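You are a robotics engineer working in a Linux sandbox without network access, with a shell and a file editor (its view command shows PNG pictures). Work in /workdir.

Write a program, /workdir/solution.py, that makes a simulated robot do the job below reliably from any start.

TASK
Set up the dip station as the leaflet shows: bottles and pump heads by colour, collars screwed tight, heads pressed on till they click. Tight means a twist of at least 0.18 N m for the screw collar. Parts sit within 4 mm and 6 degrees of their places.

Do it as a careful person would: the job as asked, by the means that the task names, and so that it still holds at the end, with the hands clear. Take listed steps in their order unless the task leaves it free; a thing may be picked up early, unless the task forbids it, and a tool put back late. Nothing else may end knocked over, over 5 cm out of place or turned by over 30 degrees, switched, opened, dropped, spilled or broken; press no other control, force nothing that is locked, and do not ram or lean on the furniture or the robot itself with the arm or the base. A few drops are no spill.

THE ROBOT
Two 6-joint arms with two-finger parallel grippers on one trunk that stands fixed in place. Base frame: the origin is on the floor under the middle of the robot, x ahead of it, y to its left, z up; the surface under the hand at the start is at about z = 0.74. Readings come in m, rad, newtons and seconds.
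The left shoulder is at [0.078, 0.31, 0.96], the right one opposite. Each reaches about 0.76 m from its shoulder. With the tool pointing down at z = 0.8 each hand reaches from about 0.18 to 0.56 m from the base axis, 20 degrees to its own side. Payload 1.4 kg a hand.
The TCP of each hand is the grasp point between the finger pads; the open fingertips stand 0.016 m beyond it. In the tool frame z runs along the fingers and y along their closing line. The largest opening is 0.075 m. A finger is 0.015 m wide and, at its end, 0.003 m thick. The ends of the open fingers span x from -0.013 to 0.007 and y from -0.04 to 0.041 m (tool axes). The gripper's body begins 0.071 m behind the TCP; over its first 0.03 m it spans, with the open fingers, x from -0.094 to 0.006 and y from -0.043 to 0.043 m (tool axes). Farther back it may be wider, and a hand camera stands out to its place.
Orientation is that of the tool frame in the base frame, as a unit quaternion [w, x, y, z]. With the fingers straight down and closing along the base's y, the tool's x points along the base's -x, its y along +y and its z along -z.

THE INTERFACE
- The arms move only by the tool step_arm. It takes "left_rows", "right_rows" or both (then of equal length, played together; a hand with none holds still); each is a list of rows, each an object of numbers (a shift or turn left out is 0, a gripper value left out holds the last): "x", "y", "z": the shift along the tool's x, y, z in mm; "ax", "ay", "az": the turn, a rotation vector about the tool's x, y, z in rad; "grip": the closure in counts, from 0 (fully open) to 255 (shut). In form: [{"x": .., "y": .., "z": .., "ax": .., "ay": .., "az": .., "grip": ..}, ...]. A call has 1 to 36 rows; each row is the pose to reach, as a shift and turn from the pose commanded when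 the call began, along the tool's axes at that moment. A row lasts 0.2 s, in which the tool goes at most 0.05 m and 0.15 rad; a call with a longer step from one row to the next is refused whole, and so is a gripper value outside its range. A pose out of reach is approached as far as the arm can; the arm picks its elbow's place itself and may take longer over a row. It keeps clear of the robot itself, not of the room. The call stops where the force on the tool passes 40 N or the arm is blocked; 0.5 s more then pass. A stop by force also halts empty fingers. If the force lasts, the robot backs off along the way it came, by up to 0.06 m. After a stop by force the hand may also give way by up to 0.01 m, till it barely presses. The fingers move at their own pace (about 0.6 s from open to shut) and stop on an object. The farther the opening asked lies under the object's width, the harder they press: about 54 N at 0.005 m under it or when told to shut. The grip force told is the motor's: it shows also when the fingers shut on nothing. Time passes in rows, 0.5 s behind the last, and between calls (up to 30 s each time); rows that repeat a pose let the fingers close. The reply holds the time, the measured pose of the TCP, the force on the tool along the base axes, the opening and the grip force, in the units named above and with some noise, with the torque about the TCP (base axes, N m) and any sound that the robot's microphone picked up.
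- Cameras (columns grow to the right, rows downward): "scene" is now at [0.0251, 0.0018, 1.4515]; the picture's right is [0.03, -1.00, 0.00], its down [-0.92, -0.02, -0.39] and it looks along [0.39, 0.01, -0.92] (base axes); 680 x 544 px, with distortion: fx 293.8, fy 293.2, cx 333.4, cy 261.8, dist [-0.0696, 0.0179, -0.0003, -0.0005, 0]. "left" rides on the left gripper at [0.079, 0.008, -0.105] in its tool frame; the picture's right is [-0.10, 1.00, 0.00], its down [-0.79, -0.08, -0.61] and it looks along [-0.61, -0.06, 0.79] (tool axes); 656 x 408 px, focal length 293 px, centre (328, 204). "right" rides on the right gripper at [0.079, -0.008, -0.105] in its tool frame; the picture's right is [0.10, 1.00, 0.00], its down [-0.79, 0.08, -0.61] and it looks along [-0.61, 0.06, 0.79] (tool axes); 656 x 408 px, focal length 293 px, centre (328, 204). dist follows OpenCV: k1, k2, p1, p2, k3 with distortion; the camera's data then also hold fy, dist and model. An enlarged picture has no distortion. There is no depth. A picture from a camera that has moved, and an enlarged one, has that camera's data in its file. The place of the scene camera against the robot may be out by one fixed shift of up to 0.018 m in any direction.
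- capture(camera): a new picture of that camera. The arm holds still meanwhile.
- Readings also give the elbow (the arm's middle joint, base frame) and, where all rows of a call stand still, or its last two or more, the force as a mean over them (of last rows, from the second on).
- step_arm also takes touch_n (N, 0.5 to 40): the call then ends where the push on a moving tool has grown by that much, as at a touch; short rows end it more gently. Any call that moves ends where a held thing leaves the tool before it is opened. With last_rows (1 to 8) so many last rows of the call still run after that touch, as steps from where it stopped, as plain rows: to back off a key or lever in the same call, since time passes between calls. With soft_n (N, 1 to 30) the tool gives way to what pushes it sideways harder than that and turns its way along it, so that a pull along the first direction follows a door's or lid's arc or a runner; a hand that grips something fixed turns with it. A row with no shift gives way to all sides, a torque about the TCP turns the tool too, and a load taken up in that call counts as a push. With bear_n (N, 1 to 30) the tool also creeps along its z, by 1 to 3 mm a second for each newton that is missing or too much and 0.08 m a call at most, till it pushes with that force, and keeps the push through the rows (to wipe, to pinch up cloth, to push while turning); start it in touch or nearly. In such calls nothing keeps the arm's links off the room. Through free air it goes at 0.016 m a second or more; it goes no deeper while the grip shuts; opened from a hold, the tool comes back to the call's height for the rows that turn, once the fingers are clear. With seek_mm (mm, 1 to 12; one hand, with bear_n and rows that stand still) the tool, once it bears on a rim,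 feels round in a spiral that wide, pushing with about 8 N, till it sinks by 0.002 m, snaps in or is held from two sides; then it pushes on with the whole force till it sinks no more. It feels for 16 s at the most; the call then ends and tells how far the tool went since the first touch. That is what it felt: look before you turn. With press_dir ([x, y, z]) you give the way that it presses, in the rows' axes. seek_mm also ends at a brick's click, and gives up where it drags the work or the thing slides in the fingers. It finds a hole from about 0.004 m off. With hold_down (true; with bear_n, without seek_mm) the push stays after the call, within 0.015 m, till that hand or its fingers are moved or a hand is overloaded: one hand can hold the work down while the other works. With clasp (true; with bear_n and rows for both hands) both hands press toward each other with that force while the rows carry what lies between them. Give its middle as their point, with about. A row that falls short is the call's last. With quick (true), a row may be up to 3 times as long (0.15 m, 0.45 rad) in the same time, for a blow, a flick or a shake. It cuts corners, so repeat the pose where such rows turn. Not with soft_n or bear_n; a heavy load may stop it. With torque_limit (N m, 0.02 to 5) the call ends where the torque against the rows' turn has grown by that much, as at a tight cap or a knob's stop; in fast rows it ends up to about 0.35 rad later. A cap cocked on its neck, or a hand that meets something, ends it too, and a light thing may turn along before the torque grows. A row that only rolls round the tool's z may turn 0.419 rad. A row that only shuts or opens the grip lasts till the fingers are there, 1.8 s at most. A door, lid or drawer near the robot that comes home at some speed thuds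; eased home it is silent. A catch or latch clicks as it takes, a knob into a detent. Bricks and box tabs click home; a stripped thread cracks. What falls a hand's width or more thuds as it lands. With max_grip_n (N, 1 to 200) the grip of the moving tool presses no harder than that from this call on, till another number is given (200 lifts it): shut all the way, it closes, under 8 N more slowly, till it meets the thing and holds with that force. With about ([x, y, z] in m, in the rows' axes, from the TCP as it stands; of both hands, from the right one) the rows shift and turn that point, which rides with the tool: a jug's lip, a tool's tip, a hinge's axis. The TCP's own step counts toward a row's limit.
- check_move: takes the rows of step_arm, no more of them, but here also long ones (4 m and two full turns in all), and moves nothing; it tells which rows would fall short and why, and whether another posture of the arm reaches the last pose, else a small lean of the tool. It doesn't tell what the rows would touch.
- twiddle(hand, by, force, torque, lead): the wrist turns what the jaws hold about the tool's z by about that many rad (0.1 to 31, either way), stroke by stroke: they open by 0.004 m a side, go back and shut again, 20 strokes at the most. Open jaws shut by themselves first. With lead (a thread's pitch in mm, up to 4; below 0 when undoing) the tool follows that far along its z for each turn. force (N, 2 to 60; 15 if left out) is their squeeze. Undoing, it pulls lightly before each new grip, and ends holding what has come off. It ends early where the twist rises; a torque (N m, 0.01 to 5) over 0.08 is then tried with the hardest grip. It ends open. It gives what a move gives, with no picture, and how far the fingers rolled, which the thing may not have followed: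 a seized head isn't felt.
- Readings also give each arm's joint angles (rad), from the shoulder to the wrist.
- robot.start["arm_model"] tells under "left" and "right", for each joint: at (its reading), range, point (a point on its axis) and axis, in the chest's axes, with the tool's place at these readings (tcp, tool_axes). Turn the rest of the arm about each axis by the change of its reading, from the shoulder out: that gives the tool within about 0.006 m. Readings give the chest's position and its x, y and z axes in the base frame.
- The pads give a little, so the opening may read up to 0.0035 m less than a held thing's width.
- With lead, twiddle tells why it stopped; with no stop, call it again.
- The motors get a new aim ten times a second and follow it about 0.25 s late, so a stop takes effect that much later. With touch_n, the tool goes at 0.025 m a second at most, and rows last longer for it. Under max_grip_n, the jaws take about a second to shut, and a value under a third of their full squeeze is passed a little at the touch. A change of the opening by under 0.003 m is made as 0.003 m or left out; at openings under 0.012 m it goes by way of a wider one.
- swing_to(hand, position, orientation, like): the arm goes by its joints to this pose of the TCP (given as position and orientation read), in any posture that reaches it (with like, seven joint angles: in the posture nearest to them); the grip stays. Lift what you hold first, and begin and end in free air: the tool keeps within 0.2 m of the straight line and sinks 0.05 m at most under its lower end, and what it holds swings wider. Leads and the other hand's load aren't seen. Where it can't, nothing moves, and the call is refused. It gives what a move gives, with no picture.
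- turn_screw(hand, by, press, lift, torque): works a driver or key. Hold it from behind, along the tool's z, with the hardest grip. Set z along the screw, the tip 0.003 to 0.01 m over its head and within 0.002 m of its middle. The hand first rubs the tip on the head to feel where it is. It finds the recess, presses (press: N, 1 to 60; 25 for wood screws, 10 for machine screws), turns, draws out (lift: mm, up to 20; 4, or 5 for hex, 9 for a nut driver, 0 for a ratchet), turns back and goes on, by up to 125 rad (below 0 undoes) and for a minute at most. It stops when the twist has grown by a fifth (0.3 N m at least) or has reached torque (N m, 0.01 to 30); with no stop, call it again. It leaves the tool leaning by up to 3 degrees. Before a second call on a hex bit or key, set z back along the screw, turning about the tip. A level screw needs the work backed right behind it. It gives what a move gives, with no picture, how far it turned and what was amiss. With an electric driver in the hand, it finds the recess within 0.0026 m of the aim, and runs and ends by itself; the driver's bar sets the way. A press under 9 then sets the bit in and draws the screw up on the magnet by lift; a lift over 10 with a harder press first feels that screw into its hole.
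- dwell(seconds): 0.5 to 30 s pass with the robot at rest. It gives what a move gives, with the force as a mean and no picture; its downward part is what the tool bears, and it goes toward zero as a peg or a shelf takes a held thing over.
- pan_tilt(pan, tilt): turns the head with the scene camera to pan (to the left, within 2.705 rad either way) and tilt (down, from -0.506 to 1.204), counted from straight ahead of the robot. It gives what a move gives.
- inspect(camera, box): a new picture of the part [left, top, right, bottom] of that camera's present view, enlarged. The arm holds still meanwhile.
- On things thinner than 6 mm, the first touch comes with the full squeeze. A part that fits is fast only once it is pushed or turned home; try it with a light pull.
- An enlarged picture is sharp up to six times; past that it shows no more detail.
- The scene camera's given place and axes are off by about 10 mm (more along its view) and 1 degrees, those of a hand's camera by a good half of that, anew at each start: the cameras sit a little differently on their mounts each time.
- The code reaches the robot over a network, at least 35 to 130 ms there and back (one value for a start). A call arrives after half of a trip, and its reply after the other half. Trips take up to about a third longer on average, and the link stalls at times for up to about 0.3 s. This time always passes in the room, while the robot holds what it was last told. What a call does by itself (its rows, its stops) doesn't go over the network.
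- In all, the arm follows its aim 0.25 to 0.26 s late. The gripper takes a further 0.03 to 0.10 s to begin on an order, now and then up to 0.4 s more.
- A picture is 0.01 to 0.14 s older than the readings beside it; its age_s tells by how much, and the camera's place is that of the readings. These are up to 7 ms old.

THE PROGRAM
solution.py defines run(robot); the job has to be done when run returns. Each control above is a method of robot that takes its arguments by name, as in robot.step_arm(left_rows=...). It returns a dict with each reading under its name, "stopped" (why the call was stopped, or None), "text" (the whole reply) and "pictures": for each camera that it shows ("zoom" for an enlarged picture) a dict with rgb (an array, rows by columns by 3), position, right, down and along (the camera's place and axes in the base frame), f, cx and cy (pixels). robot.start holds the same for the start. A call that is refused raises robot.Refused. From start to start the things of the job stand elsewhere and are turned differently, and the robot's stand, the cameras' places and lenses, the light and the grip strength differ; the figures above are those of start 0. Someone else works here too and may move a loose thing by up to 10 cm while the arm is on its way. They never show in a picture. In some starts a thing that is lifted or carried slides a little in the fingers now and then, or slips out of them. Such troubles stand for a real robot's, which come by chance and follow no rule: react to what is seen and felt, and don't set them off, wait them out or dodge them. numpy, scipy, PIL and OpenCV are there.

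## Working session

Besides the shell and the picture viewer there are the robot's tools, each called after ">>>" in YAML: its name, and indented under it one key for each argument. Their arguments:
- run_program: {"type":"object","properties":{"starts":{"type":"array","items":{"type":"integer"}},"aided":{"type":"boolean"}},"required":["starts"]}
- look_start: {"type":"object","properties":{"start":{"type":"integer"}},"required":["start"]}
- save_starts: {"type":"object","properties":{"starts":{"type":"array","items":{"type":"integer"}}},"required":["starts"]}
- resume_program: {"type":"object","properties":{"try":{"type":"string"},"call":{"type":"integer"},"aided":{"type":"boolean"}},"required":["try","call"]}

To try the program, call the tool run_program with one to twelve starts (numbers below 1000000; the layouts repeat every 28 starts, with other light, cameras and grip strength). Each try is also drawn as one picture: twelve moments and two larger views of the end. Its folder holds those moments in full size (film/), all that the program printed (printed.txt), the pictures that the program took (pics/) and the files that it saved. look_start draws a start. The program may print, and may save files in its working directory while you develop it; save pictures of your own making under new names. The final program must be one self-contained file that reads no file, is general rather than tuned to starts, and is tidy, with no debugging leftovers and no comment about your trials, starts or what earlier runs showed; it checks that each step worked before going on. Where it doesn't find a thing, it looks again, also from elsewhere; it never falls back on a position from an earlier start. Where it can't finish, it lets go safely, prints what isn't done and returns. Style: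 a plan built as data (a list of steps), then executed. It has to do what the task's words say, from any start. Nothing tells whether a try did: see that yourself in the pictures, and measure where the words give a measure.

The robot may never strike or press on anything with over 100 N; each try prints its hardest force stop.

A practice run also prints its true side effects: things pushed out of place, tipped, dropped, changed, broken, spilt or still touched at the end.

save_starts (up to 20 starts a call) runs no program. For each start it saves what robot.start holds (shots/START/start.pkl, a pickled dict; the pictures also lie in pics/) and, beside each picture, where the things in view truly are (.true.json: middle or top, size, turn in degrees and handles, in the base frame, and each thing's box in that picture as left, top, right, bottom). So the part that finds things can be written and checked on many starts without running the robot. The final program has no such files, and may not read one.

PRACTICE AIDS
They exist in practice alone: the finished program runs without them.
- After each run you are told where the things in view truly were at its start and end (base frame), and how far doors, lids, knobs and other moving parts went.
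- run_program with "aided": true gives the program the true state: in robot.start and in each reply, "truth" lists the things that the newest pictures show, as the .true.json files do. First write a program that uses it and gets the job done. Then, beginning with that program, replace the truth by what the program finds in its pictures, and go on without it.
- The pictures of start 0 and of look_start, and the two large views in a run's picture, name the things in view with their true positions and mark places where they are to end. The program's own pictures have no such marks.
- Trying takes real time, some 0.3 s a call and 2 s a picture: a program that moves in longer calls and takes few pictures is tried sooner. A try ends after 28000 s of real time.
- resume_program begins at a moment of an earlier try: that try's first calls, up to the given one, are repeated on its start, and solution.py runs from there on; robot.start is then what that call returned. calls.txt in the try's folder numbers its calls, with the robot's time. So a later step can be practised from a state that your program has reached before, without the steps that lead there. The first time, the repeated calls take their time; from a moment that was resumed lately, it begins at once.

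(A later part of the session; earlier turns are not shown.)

```bash
cd /workdir; cat src/f_scene.py src/g_plan.py
```

```text
# ---------------------------------------------------------------- the scene

TABLE = 0.74
SHAPE_ERROR = spread(0.15, 0.1)

Sighting = namedtuple('Sighting', 'change certainty share count weakest match ground shown present missing')


class Thing(Frame):
    """A part: trust tells how well its place is known, haunts where it may sit other than on the table."""

    def __init__(self, kind, solids, colour=None):
        super().__init__(f'{colour} {kind}' if colour else kind, solids)
        self.kind, self.colour, self.trust, self.seated, self.haunts = KINDS[kind], colour, LOST, False, []
        self.skin = skin(solids, 9 * MM)

    @property
    def points(self):
        return apply(self.world, self.skin)

    @property
    def loose(self):
        """Whether it lies on the table, free to be moved."""
        return len(self.kind.headings) > 0 and not self.seated and not self.parent and self.points[:, 2].min() < TABLE + 3 * MM

    def doubt(self, shift, rise, tilt, spin):
        """A spread in mm and degrees; a round thing's turn about its own axis can't be seen, and is left alone."""
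        root, axis = spread((shift, shift, rise), (tilt, tilt, spin)), self.world[:3, 2]
        if self.kind.period < 30:
            root[3:] -= np.outer(axis, axis) @ root[3:]
        root[:3] += np.cross(root[3:].T, axis * [1, 1, 0] * -self.skin[:, 2].max() / 2).T
        return root

    def on_table(self, shift, spin):
        return self.doubt(shift, 0.1, 0.03, spin) if tilt_of(self.world) < DEG else self.doubt(shift, 0.7, 1.5, spin)

    def in_grip(self, shift, swing):
        """A spread in tool axes: between the pads a thing may slide, swing about their line and, if round, spin."""
        lever = self.local[:3, :3] @ UP * -self.kind.height
        spin = self.local[:3, 2] * (self.kind.period == 360) * 3 * swing * DEG
        root = np.c_[spread((shift, .3, shift), (.4, swing, .4)), np.r_[0, 0, 0, spin]]
        root[:3] += np.cross(root[3:].T, lever).T
        return root

    def resting(self, side):
        """Its pose on a level top at the origin, with this side down."""
        axes = Rotation.align_vectors([-UP], [unit(np.array(side, float))])[0].as_matrix()
        corners = np.vstack([solid.points for solid in self.solids]) @ axes.T
        return pose(np.r_[-axes[:2, 2] * self.skin[:, 2].max() / 2, -corners[:, 2].min()], axes)

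    def rests(self, fallen):
        """The ways it may stand on the table, or lie if it may have fallen, as finely turned as its length asks."""
        if not len(self.kind.headings):
            return [upright((0, 0, 0), yaw * DEG) for yaw in range(-20, 21, 5)]
        rests = []
        for side in [-UP, *self.kind.sides * fallen]:
            rest, period = self.resting(side), self.kind.period if abs(side[2]) == 1 else 360
            step = max(10 * MM / norm(apply(rest, self.skin)[:, :2]).max() / DEG, 5)
            rests += [upright((0, 0, 0), yaw * DEG) @ rest for yaw in np.linspace(0, period, int(period / step) + 1, endpoint=False)]
        return rests

    def sits(self, seat):
        """Whether it is believed to be home in a seat."""
        miss = difference(self.world @ pose(UP * self.kind.height), seat @ pose(UP * self.kind.height))
        askew = abs(wrap(yaw_of(inverse(seat) @ self.world), self.kind.period * DEG)) * (self.kind.period > 30)
        return norm(miss[:2]) < 3.5 * MM and abs(miss[2]) < 2.5 * MM and max(tilt_of(self.world), askew) < 4 * DEG


class Scene:
    """What is known of the things and the arms, and how pictures add to it."""

    def __init__(self, robot):
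        self.belief, self.hands = Belief(), []
        self.hands += [Hand(robot, side, self.belief, self.hands) for side in ('left', 'right')]
        self.table = Frame('table', [box((200, 720), (-500, 500), (-20, 0), 'table', mute=True),
                                     box((-500, 1500), (-1000, 1000), (-200, -.1), 'any', mute=True)], pose(UP * TABLE))
        self.station, self.rack = Thing('station', station_solids(['any'] * 3)), Thing('rack', RACK)
        self.pan = Thing('pan', PAN)
        self.bottles = {colour: Thing('bottle', bottle_solids(colour), colour) for colour in COLOURS}
        self.heads = {colour: Thing('head', head_solids(colour), colour) for colour in COLOURS}
        self.pumps, self.collars = [Thing('pump', PUMP) for _ in range(3)], [Thing('collar', COLLAR) for _ in range(3)]
        self.things = [self.station, self.rack, *self.bottles.values(), self.pan, *self.collars, *self.heads.values(),
                       *self.pumps]
        self.label_votes, self.disturbed = np.zeros((3, 3)), False

    def known(self, *but):
        return [thing for thing in self.things if thing.trust and thing not in but]

    def place(self, thing, place, doubt):
        """Sets what is believed of a thing's place anew."""
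        thing.parent, thing.local, thing.trust = None, place, max(thing.trust, SEEN)
        self.belief.loosen(thing, doubt, keep=0)

    def pick_up(self, hand, thing):
        """Takes a thing as held: the pads have centred it, and squared it to their faces."""
        thing.hand_to(hand.frame)
        hand.held, thing.seated = thing, False
        middle = thing.local @ pose(UP * thing.kind.height)
        for axis in (2, 0, 1) if len(thing.kind.headings) <= 4 else (2,):
            if abs(middle[1, axis]) < 0.5:
                middle = nudged(middle, np.r_[0, 0, 0, np.cross(middle[:3, axis], middle[:3, axis] * [1, 0, 1])])
        thing.local = shifted(middle, [0, -middle[1, 3], 0]) @ pose(-UP * thing.kind.height)
        self.belief.loosen(thing, thing.in_grip(2, 1), keep=0)
        self.belief.loosen(hand.frame, 2 * hand.SLACK)

    def calibrate_camera(self, hand):
        """Finds how the camera sits on the gripper, and its tint, from the fingers at three openings."""
        pictures = []
        for opening in (25 * MM, 50 * MM, FULL_OPENING):
            hand.still(3, opening)
            pictures.append(hand.picture())
        seen = pictures[-1]
        inner = cv2.erode(seen.covered(seen.gripper[1:]), np.ones((41, 41))) > 0
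        hand.tint[:] = (np.median(shade(seen.rgb[inner]), 0) - UP * FINGER_BRIGHTNESS) * [1, 1, .5]
        fingers = [finger for picture in pictures for finger in picture.gripper[1:]]
        fit = Fit(pictures, [], fingers, [hand.camera], spread(7, .45))
        if fit.support()[0] < 0.4:
            fit.undo()
            raise Trouble(f"the {hand.side} camera doesn't show its fingers as expected")

    def sight(self, pictures, wanted, chief=None):
        """What the pictures tell, by the wanted things' edges, of all that is believed. Changes nothing."""
        cameras = [picture.frame.parent for picture in pictures]
        hands = [hand for hand in self.hands if hand.frame in cameras or hand.held in wanted]
        rows = np.vstack([self.belief.rows(hand.dependence()) for hand in hands] + [
            self.belief.rows({thing: np.kron(np.eye(2), thing.parent.world[:3, :3] if thing.parent else np.eye(3))})
            for thing in wanted[::-1]])
        shared = rows @ self.belief.covariance
        root = np.linalg.cholesky(shared @ rows.T + np.kron(np.eye(len(rows) // 6), SHAPE_ERROR ** 2))
        frames = [self.table] + self.known() + [part for hand in self.hands if hand.frame not in cameras
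                                                for part in (hand.frame, *hand.fingers)]
        fit = Fit(pictures, frames, wanted, [hand.frame for hand in hands] + wanted[::-1], root)
        colours = max(paint_match(picture, frames, wanted[0]) for picture in pictures)
        fit.undo()
        gain = np.linalg.solve(root, shared).T
        shares = {thing: fit.support(thing)[0] for thing in wanted if list(fit.owner).count(thing) > 15}
        return Sighting(gain @ fit.state, gain @ (np.eye(len(root)) - fit.covariance) @ gain.T, *fit.support(chief),
                        fit.weakest(), *colours, [t for t in shares if shares[t] > 0.55], [t for t in shares if shares[t] < 0.35])

    def accept(self, sighting):
        self.belief.covariance -= sighting.certainty
        for thing in self.known():
            thing.local = nudged(thing.local, sighting.change[self.belief.blocks[thing]])
        for hand in self.hands:
            hand.correct(sighting.change)

    def look(self, hand, focus=None, zoom=None):
        """Takes a picture, enlarged round a point if one is given, and sharpens by it all but the focus."""
        pictures = [hand.picture(zoom)]
        landmarks = [thing for thing in self.known(focus) if any(p.shows(apply(thing.world, thing.skin)) for p in pictures)]
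        if landmarks:
            sighting = self.sight(pictures, landmarks)
            if sighting.share > 0.45 and sighting.count > 50:
                self.accept(sighting)
                for thing in sighting.present:
                    thing.trust = SURE
                for thing in sighting.missing:
                    if (thing.loose or thing is self.rack and not self.disturbed) and zoom is None:
                        self.find_again(pictures[0], thing)
        return pictures

    def confirm(self, pictures, thing, wider, *beside):
        """True if a thing shows about where it is believed to be, or within a wider spread; its place is then sharpened.
        What is held is also looked for lower down, as it may have slid."""
        believed, covariance = thing.local, self.belief.covariance.copy()
        trials = [(0.12, believed, covariance, self.sight(pictures, [thing, *beside], thing))]
        self.belief.covariance = covariance.copy()
        self.belief.loosen(thing, wider)
        above = thing.points[:, 2].max() - apply(thing.world, UP * thing.kind.height)[2]
        for slide in np.arange(0, np.clip(above, 0.001, 0.04) if thing.parent else 0.001, 0.008):
            if slide and max(trial[3].share * trial[3].match for trial in trials) > 0.5:
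                break
            thing.local = shifted(believed, -slide * (thing.parent.world[2, :3] if thing.parent else UP))
            trials.append((0, thing.local, self.belief.covariance, self.sight(pictures, [thing, *beside], thing)))
        _, thing.local, self.belief.covariance, sighting = max(trials, key=lambda t: t[0] + t[3].share + t[3].weakest + t[3].match)
        good = sighting.share > 0.45 and sighting.count >= 12 and sighting.match > 0.6
        if good:
            self.accept(sighting)
            thing.trust = SURE
        else:
            thing.local, self.belief.covariance = believed, covariance
        return good

    def find_again(self, picture, thing):
        """Searches round the place of a thing that doesn't show there. Not found, it keeps that place with less trust."""
        before, trust = thing.world, thing.trust
        if not self.find(picture, thing, before[:2, 3], (0.12, 0.12)):
            thing.local = before
            self.place(thing, before, thing.on_table(1.5, 1.5))
            thing.trust = trust - 1

    def find(self, picture, thing, centre=(0.48, 0), span=(0.25, 0.54)):
        """Searches a picture for a thing on the table or in its haunts."""
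        thing.trust, before, trials = LOST, thing.local, []
        places = scan(picture, thing.solids, thing.rests(self.disturbed), self.known(), np.r_[centre, TABLE], span)
        for place in places + thing.haunts:
            thing.local = place
            doubt = thing.on_table(9, 8) if len(trials) < len(places) else thing.doubt(2, 3, 2, 8)
            self.place(thing, place, doubt)
            sighting = self.sight([picture], [thing])
            there = apply(nudged(place, sighting.change[self.belief.blocks[thing]]), thing.skin)
            share, ground, shown = (0.7, 0.8, 0.8) if thing is self.pan else (0.55, 0.5, 0.55)
            good = sighting.share > share and sighting.weakest > 0.35 and sighting.count >= 15 and sighting.match > 0.7
            if len(trials) < len(places):
                good &= sighting.ground > ground and sighting.shown > shown and gaps(self.known(thing), there).min() > -3 * MM
            trials.append((good * sighting.share * sighting.match * np.sqrt(sighting.shown), place, doubt, sighting))
        merit, place, doubt, sighting = max(trials, key=lambda trial: trial[0], default=(0,) * 4)
        if merit:
            self.place(thing, place, doubt)
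            self.accept(sighting)
        else:
            thing.local, thing.trust = before, LOST
        return bool(merit)

    def take_stock(self, hand):
        """Takes a picture and searches it for all that is lost. At first, the pumps are expected in the rack."""
        picture, = self.look(hand)
        for thing in self.things:
            if not thing.trust and (thing is self.station or self.station.trust) and (self.disturbed or thing not in self.pumps):
                self.find(picture, thing)
        if not self.disturbed:
            self.read_labels(picture)
            for pump, slot in zip(self.pumps, self.slots() if self.rack.trust else ()):
                if not pump.trust:
                    self.place(pump, slot, spread((2, 2, .5), (.5, .5, 0)))

    def slots(self):
        return [self.rack.world @ pose(np.array([0, y, RACK_TOP - FLANGE]) * MM) for y in RACK_Y]

    def read_labels(self, picture):
        """Adds up how well each pocket's label suits each colour."""
        if not self.station.trust:
            return
        eye, frames = picture.frame.position, [self.station] + self.known(self.station) + picture.gripper
        for votes, y in zip(self.label_votes, POCKET_Y):
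            points = apply(self.station.world, np.array([(-30.7, y + dy, z) for dy in range(-22, 23, 4) for z in (28, 40)]) * MM)
            pixels, depth = picture.project(points)
            shows = (cast(frames, eye, unit(points - eye))[0] > norm(points - eye) - 2 * MM) & picture.inside(pixels) & (depth > 0)
            shades = shade(sample(picture.rgb, pixels)) - picture.tint
            votes += [likeness(shades, PAINTS.index(colour)) @ shows for colour in COLOURS]

    def labels(self):
        """The colours of the pockets from left to right, or None while they aren't clear."""
        order = max(permutations(range(3)), key=lambda order: self.label_votes[range(3), order].sum())
        votes = self.label_votes[range(3), order]
        return [COLOURS[k] for k in order] if np.all(votes > 5 + 0.6 * self.label_votes.sum(1)) else None


# ---------------------------------------------------------------- planning

LEANS = np.arange(-170, 181, 10) * DEG
BACK_OFF = 45 * MM
BODY = np.array([(x, y, z, 17) for x in (-8, -36, -66, -80) for y in (-28, 0, 28) for z in (-75, -95)] +
                [(-44, 0, -118, 42), (-44, 0, -150, 42), (20, 0, -118, 18), (45, 0, -120, 15), (68, 0, -120, 15)]) * MM
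FINGER_SKIN = skin(finger_solids(1, True)[:2], 8 * MM)
PAD_SKIN = np.array([(x * MM, side, z * MM) for side in (-1, 1) for z in range(15, -50, -4)
                     for x in np.linspace(6, -7 + 0.8 * (z - 15), 4 + (15 - z) // 8)])

# Tool places for the left hand, mirrored for the right one: x, y, z over the table, heading and lean in degrees.
PARK = (0.46, 0.37, 0.27, -55, 45)

Place = namedtuple('Place', 'pose lift')
Hop = namedtuple('Hop', 'hand grasp place')


def view_pose(hand, view):
    x, y, z, heading, lean = view
    return pose((x, y * hand.sign, TABLE + z), tool_axes(heading * hand.sign * DEG, lean * DEG))


def watch_pose(hand, point):
    """The parking pose, with the fingers raised so far that a point shows below their tips."""
    sight = point - view_pose(hand, PARK)[:3, 3]
    return view_pose(hand, (*PARK[:4], min(np.arctan2(norm(sight[:2]) + 0.13, -sight[2]) / DEG - 19, 62)))


def swung(p, centre, angle, rise=0.):
    """A pose turned about the upright through a centre."""
    return upright(centre + UP * rise, angle) @ pose(-centre) @ p


def grasp_of(kind, heading, lean):
    """The tool's pose in the axes of the thing that it holds."""
    return pose(UP * (kind.height if abs(lean) < 105 * DEG else kind.low), tool_axes(heading, lean)) @ pose(-kind.point)


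def finger_points(opening):
    return np.vstack([(FINGER_SKIN + [0, opening / 2, 0]) * [1, side, 1] for side in (1, -1)])


def carried_by(poses, points):
    return points @ poses[:, :3, :3].transpose(0, 2, 1) + poses[:, None, :3, 3]


def backed_off(poses, distance=BACK_OFF):
    return poses @ pose(-UP * distance)


def raised(poses, height):
    return pose(UP * height) @ poses


class Planner:
    """Chooses grasps and ways that are in reach and clear of what is known."""

    def __init__(self, scene):
        self.scene = scene
        x, y, z = scene.hands[0].linkage.base / MM
        self.trunk = Frame('trunk', [box((-200, x + 90), (-y - 130, y + 130), (0, z - 55), 'any'),
                                     box((-100, 40), (-50, 50), (0, 1600), 'any')])

    def balls(self, hand, poses, angles):
        """Centres and radii of balls that cover the gripper's body, its camera and the forearm."""
        joints = hand.linkage.reach(angles + hand.calibration[:6])[1] + hand.calibration[10:13]
        gripper = np.vstack([BODY, np.r_[apply(hand.camera.local, -UP * 9 * MM), 17 * MM]])
        forearm = [joints[:, 1] + share * (joints[:, 2] - joints[:, 1]) for share in (.5, .75, 1)] + [joints[:, 3]]
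        centres = np.concatenate([carried_by(poses, gripper[:, :3]), np.stack(forearm, 1)], 1)
        return centres, np.r_[gripper[:, 3], [42 * MM] * 4]

    def clearance(self, hand, poses, opening, thing=None, carried=False, parked=False):
        """For each pose the room to the joints' limits, and the gaps at the fingers and at all else that moves."""
        scene, angles = self.scene, hand.postures(poses)
        room, fingers, body = hand.linkage.room(angles), np.zeros(len(poses)), np.zeros(len(poses))
        reached = room > 0
        if not reached.any():
            return room, fingers, body
        poses, obstacles = poses[reached], [scene.table, self.trunk] + scene.known(thing, hand.held)
        points = carried_by(poses, np.vstack([finger_points(opening)] + ([apply(thing.local, thing.skin)] if carried else [])))
        fingers[reached] = gaps(obstacles, points.reshape(-1, 3)).reshape(len(poses), -1).min(1)
        centres, radii = self.balls(hand, poses, angles[reached])
        gap = gaps(obstacles, centres.reshape(-1, 3)).reshape(len(poses), -1) - radii
        other = next(h for h in scene.hands if h is not hand)
        other_pose = view_pose(other, PARK) if parked else other.pose
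        other_centres, other_radii = self.balls(other, other_pose[None], other.postures([other_pose]))
        apart = norm(centres[:, :, None] - other_centres) - radii[:, None] - other_radii
        body[reached] = np.minimum(gap.min(1), apart.min((1, 2)) - 15 * MM)
        return room, fingers, body

    def grasps(self, thing):
        """A thing's grasps by lean and heading, and how well the gripper keeps clear of its other parts in each (0 to 1)."""
        kind = thing.kind
        grasps = np.array([grasp_of(kind, heading * DEG, lean) for lean in LEANS for heading in kind.headings])
        model = [Frame('', thing.solids)]
        pads = gaps(model, carried_by(grasps, PAD_SKIN * [1, 0, 1] + PAD_SKIN * [0, kind.width / 2 + 6 * MM, 0]).reshape(-1, 3))
        body = gaps(model, carried_by(grasps, BODY[:, :3]).reshape(-1, 3)).reshape(len(grasps), -1) - BODY[:, 3]
        return grasps, np.clip(np.minimum(pads.reshape(len(grasps), -1).min(1) / (2.6 * MM), body.min(1) / (4 * MM)), 0, 1)

    def ease(self, hand, thing, place, grasps, ease):
        """How easy each of these grasps is for the thing at a place, at most as given; 0 where it can't be had."""
        poses = place.pose @ grasps
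        ease = ease * (np.abs(poses[:, 2, 1]) < 0.3) * (poses[:, 2, 2] < -0.1)
        if tilt_of(place.pose) < 30 * DEG:
            ease = ease * (poses[:, 2, 0] < 0.1)
        for stage, extra in ((poses, 10), (raised(poses, place.lift), 0), (backed_off(poses), 14), (backed_off(poses, 20 * MM), 14)):
            live = ease > 0
            if live.any():
                room, fingers, body = self.clearance(hand, stage[live], thing.kind.width + extra * MM, thing, parked=True)
                ease[live] = np.min([ease[live], (room - 0.04) / 0.3, (body - 2 * MM) / (12 * MM), fingers / (1.2 * MM)], 0)
        angles = hand.postures(poses)
        return np.maximum(ease, 0) * (1 - 0.15 * np.abs(angles[:, 4]) - 0.05 * np.abs(angles[:, 5]) - 0.05 * np.abs(angles[:, 3] - 0.5))

    def hop(self, thing, goal, relays):
        """The first grasp and place on the easiest way to a goal, by way of relay places where one grasp won't do."""
        kind, hands = thing.kind, self.scene.hands
        places, eases, (grasps, free) = [], [], self.grasps(thing)
        for more in ([Place(thing.world, self.way_out(thing)), goal], *relays):
            places += more
            eases += [np.array([self.ease(hand, thing, place, grasps, free) for hand in hands]) for place in more]
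            table = np.array(eases).reshape(len(places), len(hands), len(LEANS), 360 // kind.period, -1)
            best = table.max(3).reshape(len(places), -1)
            cost = 1 + 0.6 / np.maximum([np.minimum(row, best).max(1) for row in best], 1e-9)
            to_goal = np.where(np.arange(len(places)) == 1, 0, np.inf)
            for _ in range(3):
                to_goal = np.minimum(to_goal, (cost + to_goal).min(1))
            first = 1 + np.argmin((cost[0] + to_goal)[1:])
            total = cost[0, first] + to_goal[first]
            if total < (3.4 if len(places) == 2 else 6.5):
                break
        if total > 1e3:
            raise Trouble(f'no grasp takes the {thing.name} to its place')
        side, lean, heading = np.unravel_index(np.minimum(best[0], best[first]).argmax(), table[0, :, :, 0].shape)
        here, there = (kind.headings[table[k, side, lean, :, heading].argmax() * table.shape[4] + heading] for k in (0, first))
        place = Place(places[first].pose @ upright((0, 0, 0), (there - here) * DEG), places[first].lift)
        return Hop(hands[side], grasp_of(kind, here * DEG, LEANS[lean]), place), first == 1

    def nearest(self, hand, places):
        """The handiest of these places for the thing that a hand holds, as it holds it."""
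        thing, choices = hand.held, []
        turns = np.array([upright((0, 0, 0), yaw * DEG) for yaw in range(0, 360, thing.kind.period)])
        for place in places:
            ease = self.ease(hand, thing, place, turns @ inverse(thing.local), 1.)
            place = Place(place.pose @ turns[ease.argmax()], place.lift)
            if ease.max() > 0:
                choices.append((norm(difference(place.pose, thing.world) * [1, 1, 1, .1, .1, .1]) - 0.3 * ease.max(), place))
        if not choices:
            raise Trouble(f'there is no place to put the {thing.name} down')
        return min(choices, key=lambda choice: choice[0])[1]

    def arc(self, thing):
        """The hand, lean and two headings between which a round thing can be turned farthest where it sits."""
        headings, arcs = np.arange(-90, 91, 5) * DEG, []
        for hand in self.scene.hands:
            for lean in np.array([50, 60, 70]) * DEG:
                poses = pose(thing.position) @ np.array([grasp_of(thing.kind, heading, lean) for heading in headings])
                room, fingers, body = self.clearance(hand, poses, thing.kind.width + 10 * MM, thing, parked=True)
                ends = np.flatnonzero(np.diff(np.r_[0, (room > 0.1) & (fingers > 1.5 * MM) & (body > 12 * MM), 0]))
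                arcs += [(min(b - a, 19) - 3 * lean, hand, lean, headings[b - 1], headings[a]) for a, b in ends.reshape(-1, 2)]
        if not arcs:
            raise Trouble(f'there is no room to turn the {thing.name}')
        return max(arcs, key=lambda arc: arc[0])[1:]

    def way_out(self, thing):
        """How far a thing has to be lifted to be clear of what it sits in."""
        lifts, points = np.arange(5, 130, 5) * MM, thing.points
        gap = gaps(self.scene.known(thing), (points + UP * lifts[:, None, None]).reshape(-1, 3)).reshape(len(lifts), -1).min(1)
        return lifts[gap < 1.5 * MM].max(initial=15 * MM) + 15 * MM

    def route(self, hand, goal, step):
        """The shortest clear way of a few: straight, or over what lies between."""
        start, routes = hand.pose, [[goal]]
        for rise in np.arange(0, 0.22, 0.03):
            top = max(start[2, 3], goal[2, 3]) + rise
            for inward in (0, 0.06, 0.13):
                ends = [shifted(p, UP * (top - p[2, 3]) + inward * unit((hand.linkage.base - p[:3, 3]) * [1, 1, 0]))
                        for p in (start, goal)]
                lifted, over = (raised(p, min(top - p[2, 3], 0.06)) for p in (start, goal))
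                routes += [[ends[0], goal], [ends[1], goal], [*ends, goal], [lifted, *ends, over, goal]]
        routes.sort(key=lambda route: norm(np.diff([p[:3, 3] for p in [start] + route], axis=0)).sum())
        best = -np.inf, None
        for route in routes:
            for long_way in (False, True):
                legs = list(zip([start] + route, route))
                path = np.concatenate([between(a, b, 12 * MM, long_way and norm(difference(a, b)[3:]) > 1) for a, b in legs])
                angles = hand.postures(path)
                if hand.linkage.room(angles)[len(path) // 8:].min() <= 0.02 or \
                        np.abs(np.diff([hand.angles, *angles], axis=0)).max() > 0.5:
                    continue
                _, fingers, body = self.clearance(hand, path, hand.opening, hand.held, hand.held is not None)
                gap = np.minimum(fingers, body)
                from_ends = [gap[k] - 4 * MM + 0.2 * norm(path[:, :3, 3] - path[k, :3, 3]) for k in (0, -1)]
                spare = np.min(gap - np.minimum(16 * MM, np.min(from_ends, 0)))
                if spare > best[0]:
                    best = spare, np.concatenate([between(a, b, step, long_way and norm(difference(a, b)[3:]) > 1)
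                                                  for a, b in legs]), gap.min()
                if spare >= 0:
                    return best[1]
                break
        if best[1] is None or best[0] < -10 * MM:
            raise Trouble(f'no clear way for the {hand.side} hand')
        return best[1]
```

```bash
cd /workdir; cat src/a_math.py src/b_solid.py src/c_models.py
```

```text
from collections import namedtuple
from itertools import permutations

import cv2
import numpy as np
from scipy.linalg import block_diag
from scipy.ndimage import distance_transform_edt
from scipy.spatial import ConvexHull
from scipy.spatial.transform import Rotation

MM = 1e-3
DEG = np.pi / 180
UP = np.array([0., 0., 1.])


# ---------------------------------------------------------------- poses

def turn(vector):
    return Rotation.from_rotvec(np.asarray(vector, float)).as_matrix()


def turn_vector(matrix):
    return Rotation.from_matrix(matrix).as_rotvec()


def pose(position=(0, 0, 0), axes=None):
    out = np.eye(4)
    out[:3, 3] = position
    if axes is not None:
        out[:3, :3] = axes
    return out


def upright(position, yaw=0.):
    return pose(position, turn(UP * yaw))


def inverse(p):
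    return pose(-p[:3, :3].T @ p[:3, 3], p[:3, :3].T)


def apply(p, points):
    return np.asarray(points) @ p[:3, :3].T + p[:3, 3]


def nudged(p, change):
    """A pose shifted by change[:3] and turned about its own origin by change[3:] (outer axes)."""
    return pose(p[:3, 3] + change[:3], turn(change[3:]) @ p[:3, :3])


def shifted(p, shift):
    return pose(p[:3, 3] + shift, p[:3, :3])


def difference(a, b):
    """The change that nudges b into a."""
    return np.r_[a[:3, 3] - b[:3, 3], turn_vector(a[:3, :3] @ b[:3, :3].T)]


def tool_axes(heading, lean):
    """Fingers pointing down, leaning out by `lean` toward `heading`, closing along a level line."""
    return turn(UP * heading) @ turn([0, -lean, 0]) @ np.diag([-1., 1., -1.])


def yaw_of(p):
    return np.arctan2(p[1, 0] - p[0, 1], p[0, 0] + p[1, 1])


def tilt_of(p):
    return np.arccos(np.clip(p[2, 2], -1, 1))


def wrap(angle, period=2 * np.pi):
    return (angle + period / 2) % period - period / 2


def norm(v):
    return np.linalg.norm(v, axis=-1)


def unit(v):
    return v / np.maximum(norm(v), 1e-12)[..., None]


# ---------------------------------------------------------------- shapes

PAINTS = ('any', 'hole', 'table', 'finger', 'black', 'red', 'yellow', 'green', 'white', 'wood', 'steel')
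TELLING = range(PAINTS.index('black'), len(PAINTS))


class Solid:
    """A convex piece of one paint, from its corner points in mm. Its edges are looked for unless mute."""

    def __init__(self, points, paint, mute=False):
        points = np.asarray(points, float) * MM
        hull = ConvexHull(points)
        self.points = points[hull.vertices]
        self.paint, self.mute = PAINTS.index(paint), mute
        _, first = np.unique(np.round(hull.equations * [1e4, 1e4, 1e4, 1e5]), axis=0, return_index=True)
        self.planes = hull.equations[first]
        self.low, self.high = points.min(0), points.max(0)
        self.centre = (self.low + self.high) / 2
        self.radius = norm(points - self.centre).max()
        face = np.repeat(np.arange(len(hull.simplices)), 3)
        other = hull.neighbors.ravel()
        ends = np.stack([np.roll(hull.simplices, -k, 1).ravel() for k in (1, 2)], 1)
        left, right = hull.equations[face, :3], hull.equations[other, :3]
        keep = (face < other) & (np.sum(left * right, 1) < 1 - 1e-7)
        self.edges = np.hstack([points[ends[:, 0]], points[ends[:, 1]], left, right])[keep]


def box(x, y, z, paint, **options):
    return Solid([(a, b, c) for a in x for b in y for c in z], paint, **options)


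def lathe(profile, paint, sides=24, at=(0, 0), **options):
    """A round piece from (radius, height) pairs."""
    angles = np.arange(sides) * 2 * np.pi / sides
    grow = 2 / (1 + np.cos(np.pi / sides))
    return Solid([(at[0] + grow * r * np.cos(a), at[1] + grow * r * np.sin(a), z)
                  for r, z in profile for a in angles], paint, **options)


def rounded_box(x, y, z, radius, paint, bevels=(0, 0)):
    """A box with round upright edges, whose lower and upper edges are rounded by the bevels."""
    steps = np.radians([0, 30, 60, 90])
    rings = [(radius - bevel * (1 - np.cos(a)), level + inward * bevel * (1 - np.sin(a)))
             for level, inward, bevel in zip(z, (1, -1), bevels) for a in steps]
    points = [(cx + sx * r * np.cos(a), cy + sy * r * np.sin(a), height) for r, height in rings for a in steps
              for sx, cx in ((-1, x[0] + radius), (1, x[1] - radius)) for sy, cy in ((-1, y[0] + radius), (1, y[1] - radius))]
    return Solid(np.unique(np.round(points, 6), axis=0), paint)


def walls(x, y, z, thickness, paint, **options):
    """Four walls whose outer faces span x and y."""
    return [box((x[0], x[0] + thickness), y, z, paint, **options), box((x[1] - thickness, x[1]), y, z, paint, **options),
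            box(x, (y[0], y[0] + thickness), z, paint, **options), box(x, (y[1] - thickness, y[1]), z, paint, **options)]


class Frame:
    """A place, given in its parent's axes, and the solids that ride on it."""

    def __init__(self, name, solids=(), local=None, parent=None):
        self.name, self.solids, self.parent = name, list(solids), parent
        self.local = np.eye(4) if local is None else local

    @property
    def world(self):
        return self.local if self.parent is None else self.parent.world @ self.local

    @property
    def position(self):
        return self.world[:3, 3]

    def chain(self):
        return [self] + (self.parent.chain() if self.parent else [])

    def hand_to(self, parent):
        world = self.world
        self.parent = parent
        self.local = world if parent is None else inverse(parent.world) @ world


def cast(frames, eye, rays):
    """What each unit ray from the eye meets first: distance, normal, paint, frame and solid numbers."""
    count = len(rays)
    distance, normal = np.full(count, np.inf), np.zeros((count, 3))
    paint, owner, piece = np.zeros(count, int), np.full(count, -1), np.full(count, -1)
    for i, frame in enumerate(frames):
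        world = frame.world
        origin, local = apply(inverse(world), eye), rays @ world[:3, :3]
        for j, solid in enumerate(frame.solids):
            to_centre = solid.centre - origin
            gap = to_centre @ to_centre - solid.radius ** 2
            near = np.flatnonzero(local @ to_centre > np.sqrt(gap)) if gap > 0 else np.arange(count)
            if not len(near):
                continue
            height = solid.planes[:, :3] @ origin + solid.planes[:, 3]
            slope = local[near] @ solid.planes[:, :3].T
            slope[np.abs(slope) < 1e-12] = 1e-12
            along = -height / slope
            entries = np.where(slope < 0, along, -np.inf)
            face = entries.argmax(1)
            enter = entries[np.arange(len(near)), face]
            hit = (enter > 0) & (enter <= np.where(slope > 0, along, np.inf).min(1)) & (enter < distance[near] - 1e-7)
            near = near[hit]
            distance[near], normal[near] = enter[hit], solid.planes[face[hit], :3] @ world[:3, :3].T
            paint[near], owner[near], piece[near] = solid.paint, i, j
    return distance, normal, paint, owner, piece


def gaps(frames, points, cap=0.06):
    """How far each point is from the nearest solid at least, up to a cap."""
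    out = np.full(len(points), cap)
    for frame in frames:
        local = apply(inverse(frame.world), points)
        low, high = np.min([s.low for s in frame.solids], 0), np.max([s.high for s in frame.solids], 0)
        close = np.flatnonzero(np.all((local > low - cap) & (local < high + cap), 1))
        local = local[close]
        for solid in frame.solids:
            near = np.all((local > solid.low - cap) & (local < solid.high + cap), 1)
            gap = (local[near] @ solid.planes[:, :3].T + solid.planes[:, 3]).max(1)
            out[close[near]] = np.minimum(out[close[near]], gap)
    return out


def skin(solids, spacing):
    """Points along the solids' edges, about this far apart."""
    edges = np.vstack([solid.edges for solid in solids])
    points = np.vstack([np.linspace(e[:3], e[3:6], int(norm(e[3:6] - e[:3]) / spacing) + 2) for e in edges])
    return points[np.unique(np.round(points / spacing), axis=0, return_index=True)[1]]


# ---------------------------------------------------------------- the things of the job (mm, origin at the foot)

COLOURS = ('red', 'yellow', 'green')
POCKET_Y = (85, 0, -85)
RACK_Y = (60, 0, -60)
PLATE_TOP, POCKET_TOP, RECESS_X, RECESS_TOP = 6, 46.3, -67.7, 14
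NECK_TOP, FLANGE, BARREL_TOP, STEM_TOP, RACK_TOP = 122, 110, 132, 152, 120
THREAD_START, THREAD_END, SOCKET = 116, 110, 10
LEAD = 3 * MM / (2 * np.pi)
TWIST, FIRM_TWIST = 0.58, 0.36


def station_solids(labels):
    solids = [box((-104.8, 35.3), (-134.9, 134.9), (0, PLATE_TOP), 'black'),
              box((-47.3, -22.6), (-157, 157), (0, 3), 'black'),
              *walls((RECESS_X - 29.5, RECESS_X + 29.5), (-114.4, 114.4), (PLATE_TOP, RECESS_TOP), 4, 'black')]
    for y, colour in zip(POCKET_Y, labels):
        solids += walls((-30.5, 30.5), (y - 30.5, y + 30.5), (PLATE_TOP, POCKET_TOP), 6, 'black')
        solids.append(box((-30.7, -29.5), (y - 26.2, y + 26.2), (26, 44.4), colour))
    return solids


def bottle_solids(colour):
    return [rounded_box((-24, 24), (-24, 24), (0, 102), 5.4, colour, bevels=(1, 5)),
            lathe([(13.3, 102), (13.3, NECK_TOP)], colour), lathe([(9.2, 121), (9.2, 122.05)], 'hole'),
            box((-24.2, 24.2), (-18.1, 18.1), (49.6, 90.4), 'white'), box((-18.1, 18.1), (-24.2, 24.2), (49.6, 90.4), 'white')]


def head_solids(colour):
    """The spout points along -x."""
    cap = [(14, 20.5), (14.7, 20.8), (15, 21.5), (15, 23), (14.7, 23.7), (14, 24)]
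    return [lathe([(12.9, 0), (12.9, 21)], colour), lathe(cap, colour),
            rounded_box((-47.8, 0), (-3.5, 3.5), (14, 20.8), 1.3, colour, bevels=(1.2, 1.2)),
            rounded_box((-47.8, -41), (-3.4, 3.4), (8.7, 14.3), 1.3, colour, bevels=(1.2, 1.2))]


RACK = [box((-35, 35), (-100, 100), (0, 3.9), 'wood'), box((-21.7, 21.7), (-99.8, 99.8), (111.8, 119.6), 'wood'),
        *(box((-21.7, 21.7), (side * 90.2, side * 99.8), (3.9, 119.6), 'wood') for side in (-1, 1))]
PUMP = [lathe([(3, 0), (3, 69.3)], 'white', 12), lathe([(3, 69.3), (7.9, 79.5), (7.9, FLANGE)], 'white'),
        lathe([(13, FLANGE), (13, 111.8)], 'white'), lathe([(6.9, 111.8), (6.9, BARREL_TOP - 1), (6, BARREL_TOP)], 'white'),
        lathe([(4.45, BARREL_TOP), (4.45, STEM_TOP - 1), (3.6, STEM_TOP)], 'white', 16)]
COLLAR = [lathe([(18.9, 0), (18.9, 18)], 'white'), lathe([(7.5, 17), (7.5, 18.05)], 'hole')]
PAN = [rounded_box((-25, 25), (-110, 110), (0, 24), 6, 'steel', bevels=(5, 0))]
PALM = [box((-94, 2), (-43, 43), (-101, -70), 'finger', mute=True)]

# period: the turn after which a thing looks the same. It is pinched across a width, at one height from its top side and at
# another from below, from some headings, with its axis through a point of the tool. Fallen, it has one of the sides down.
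Kind = namedtuple('Kind', 'period width height low headings point sides')
TIP, ALL_ROUND = np.array([-3, 0, 9]) * MM, np.arange(0, 360, 15)
KINDS = {'station': Kind(360, 0, 0, 0, (), TIP, ()), 'rack': Kind(180, 0, 0, 0, (), TIP, ()),
         'pan': Kind(180, 50 * MM, 21 * MM, 21 * MM, (90, 270), TIP, ()),
         'bottle': Kind(90, 48 * MM, 78 * MM, 60 * MM, (0, 90, 180, 270), np.array([-4, 0, 1]) * MM, [(1, 0, 0)]),
         'pump': Kind(15, 13.8 * MM, 125.5 * MM, 125.5 * MM, ALL_ROUND, TIP, [(1, 0, -.09)]),
         'collar': Kind(15, 37.6 * MM, 12.5 * MM, 5.5 * MM, ALL_ROUND, TIP, [(1, 0, 0), (0, 0, 1)]),
         'head': Kind(360, 28 * MM, 15 * MM, 9 * MM, ALL_ROUND, TIP, [(-.22, .97, -.095), (-.22, -.97, -.095), (0, 0, 1)])}


def finger_solids(side, with_bar):
    """One finger in tool axes, its pad at y = 0; side is the sign of y in which it opens."""
    knee = [(6.5, .5, -12.7), (6.5, 6.9, -12.7), (-29.2, .5, -12.7), (-29.2, 4.5, -12.7)]
    tip = [(5.9, .5, 14), (5.9, 2.8, 14), (-5.9, .5, 16), (-5.9, 1.8, 16), (3, .5, 16), (3, 1.8, 16),
           (-11.9, .5, 9.8), (-11.9, 2.5, 9.8)]
    root = [(6.5, 3.5, -51.2), (6.5, 22.8, -51.2), (-58.8, 2.3, -51.2), (-58.8, 12.5, -51.2),
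            (6.5, 3.5, -60), (6.5, 23, -60), (-65.6, 2.3, -60), (-65.6, 14.5, -60)]
    return [*(Solid(np.array(points) * [1, side, 1], 'finger') for points in (tip + knee, knee + root)),
            box((-70, 7.5), (-36 * side * with_bar, 24 * side), (-76 if with_bar else -63, -58), 'finger', mute=True)]


# Each paint's range of redness, blueness and brightness against the grey fingers, and how sharply that range ends.
SHADES = {'table': ((-.24, .1, 3.9), (-.12, .24, 5.5), (.04, .04, .2)),
          'black': ((-.09, -.05, 2.3), (.03, .1, 4.5), (.04, .04, .2)),
          'finger': ((-.07, -.05, 2.5), (.04, .08, 4.6), (.04, .04, .2)),
          'red': ((.6, -.45, 3), (2, .3, 5.2), (.2, .2, .2)),
          'yellow': ((.12, -2.8, 3), (.5, -.65, 5.3), (.08, .2, .2)),
          'green': ((-1.4, -1, 3), (-.4, -.2, 5.1), (.12, .1, .2)),
          'white': ((-.06, -.13, 4.3), (.07, .05, 5.8), (.04, .04, .2)),
          'steel': ((-.2, -.2, 3.5), (.08, .2, 5.8), (.04, .04, .2)),
          'wood': ((.13, -.55, 3.6), (.35, -.22, 5.2), (.06, .08, .2))}
SHADE_LOW, SHADE_HIGH, SHADE_SLACK = (
    np.array([SHADES.get(paint, ((-9,) * 3, (9,) * 3, (1,) * 3))[k] for paint in PAINTS], float) for k in range(3))
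FINGER_BRIGHTNESS = 4.25
```

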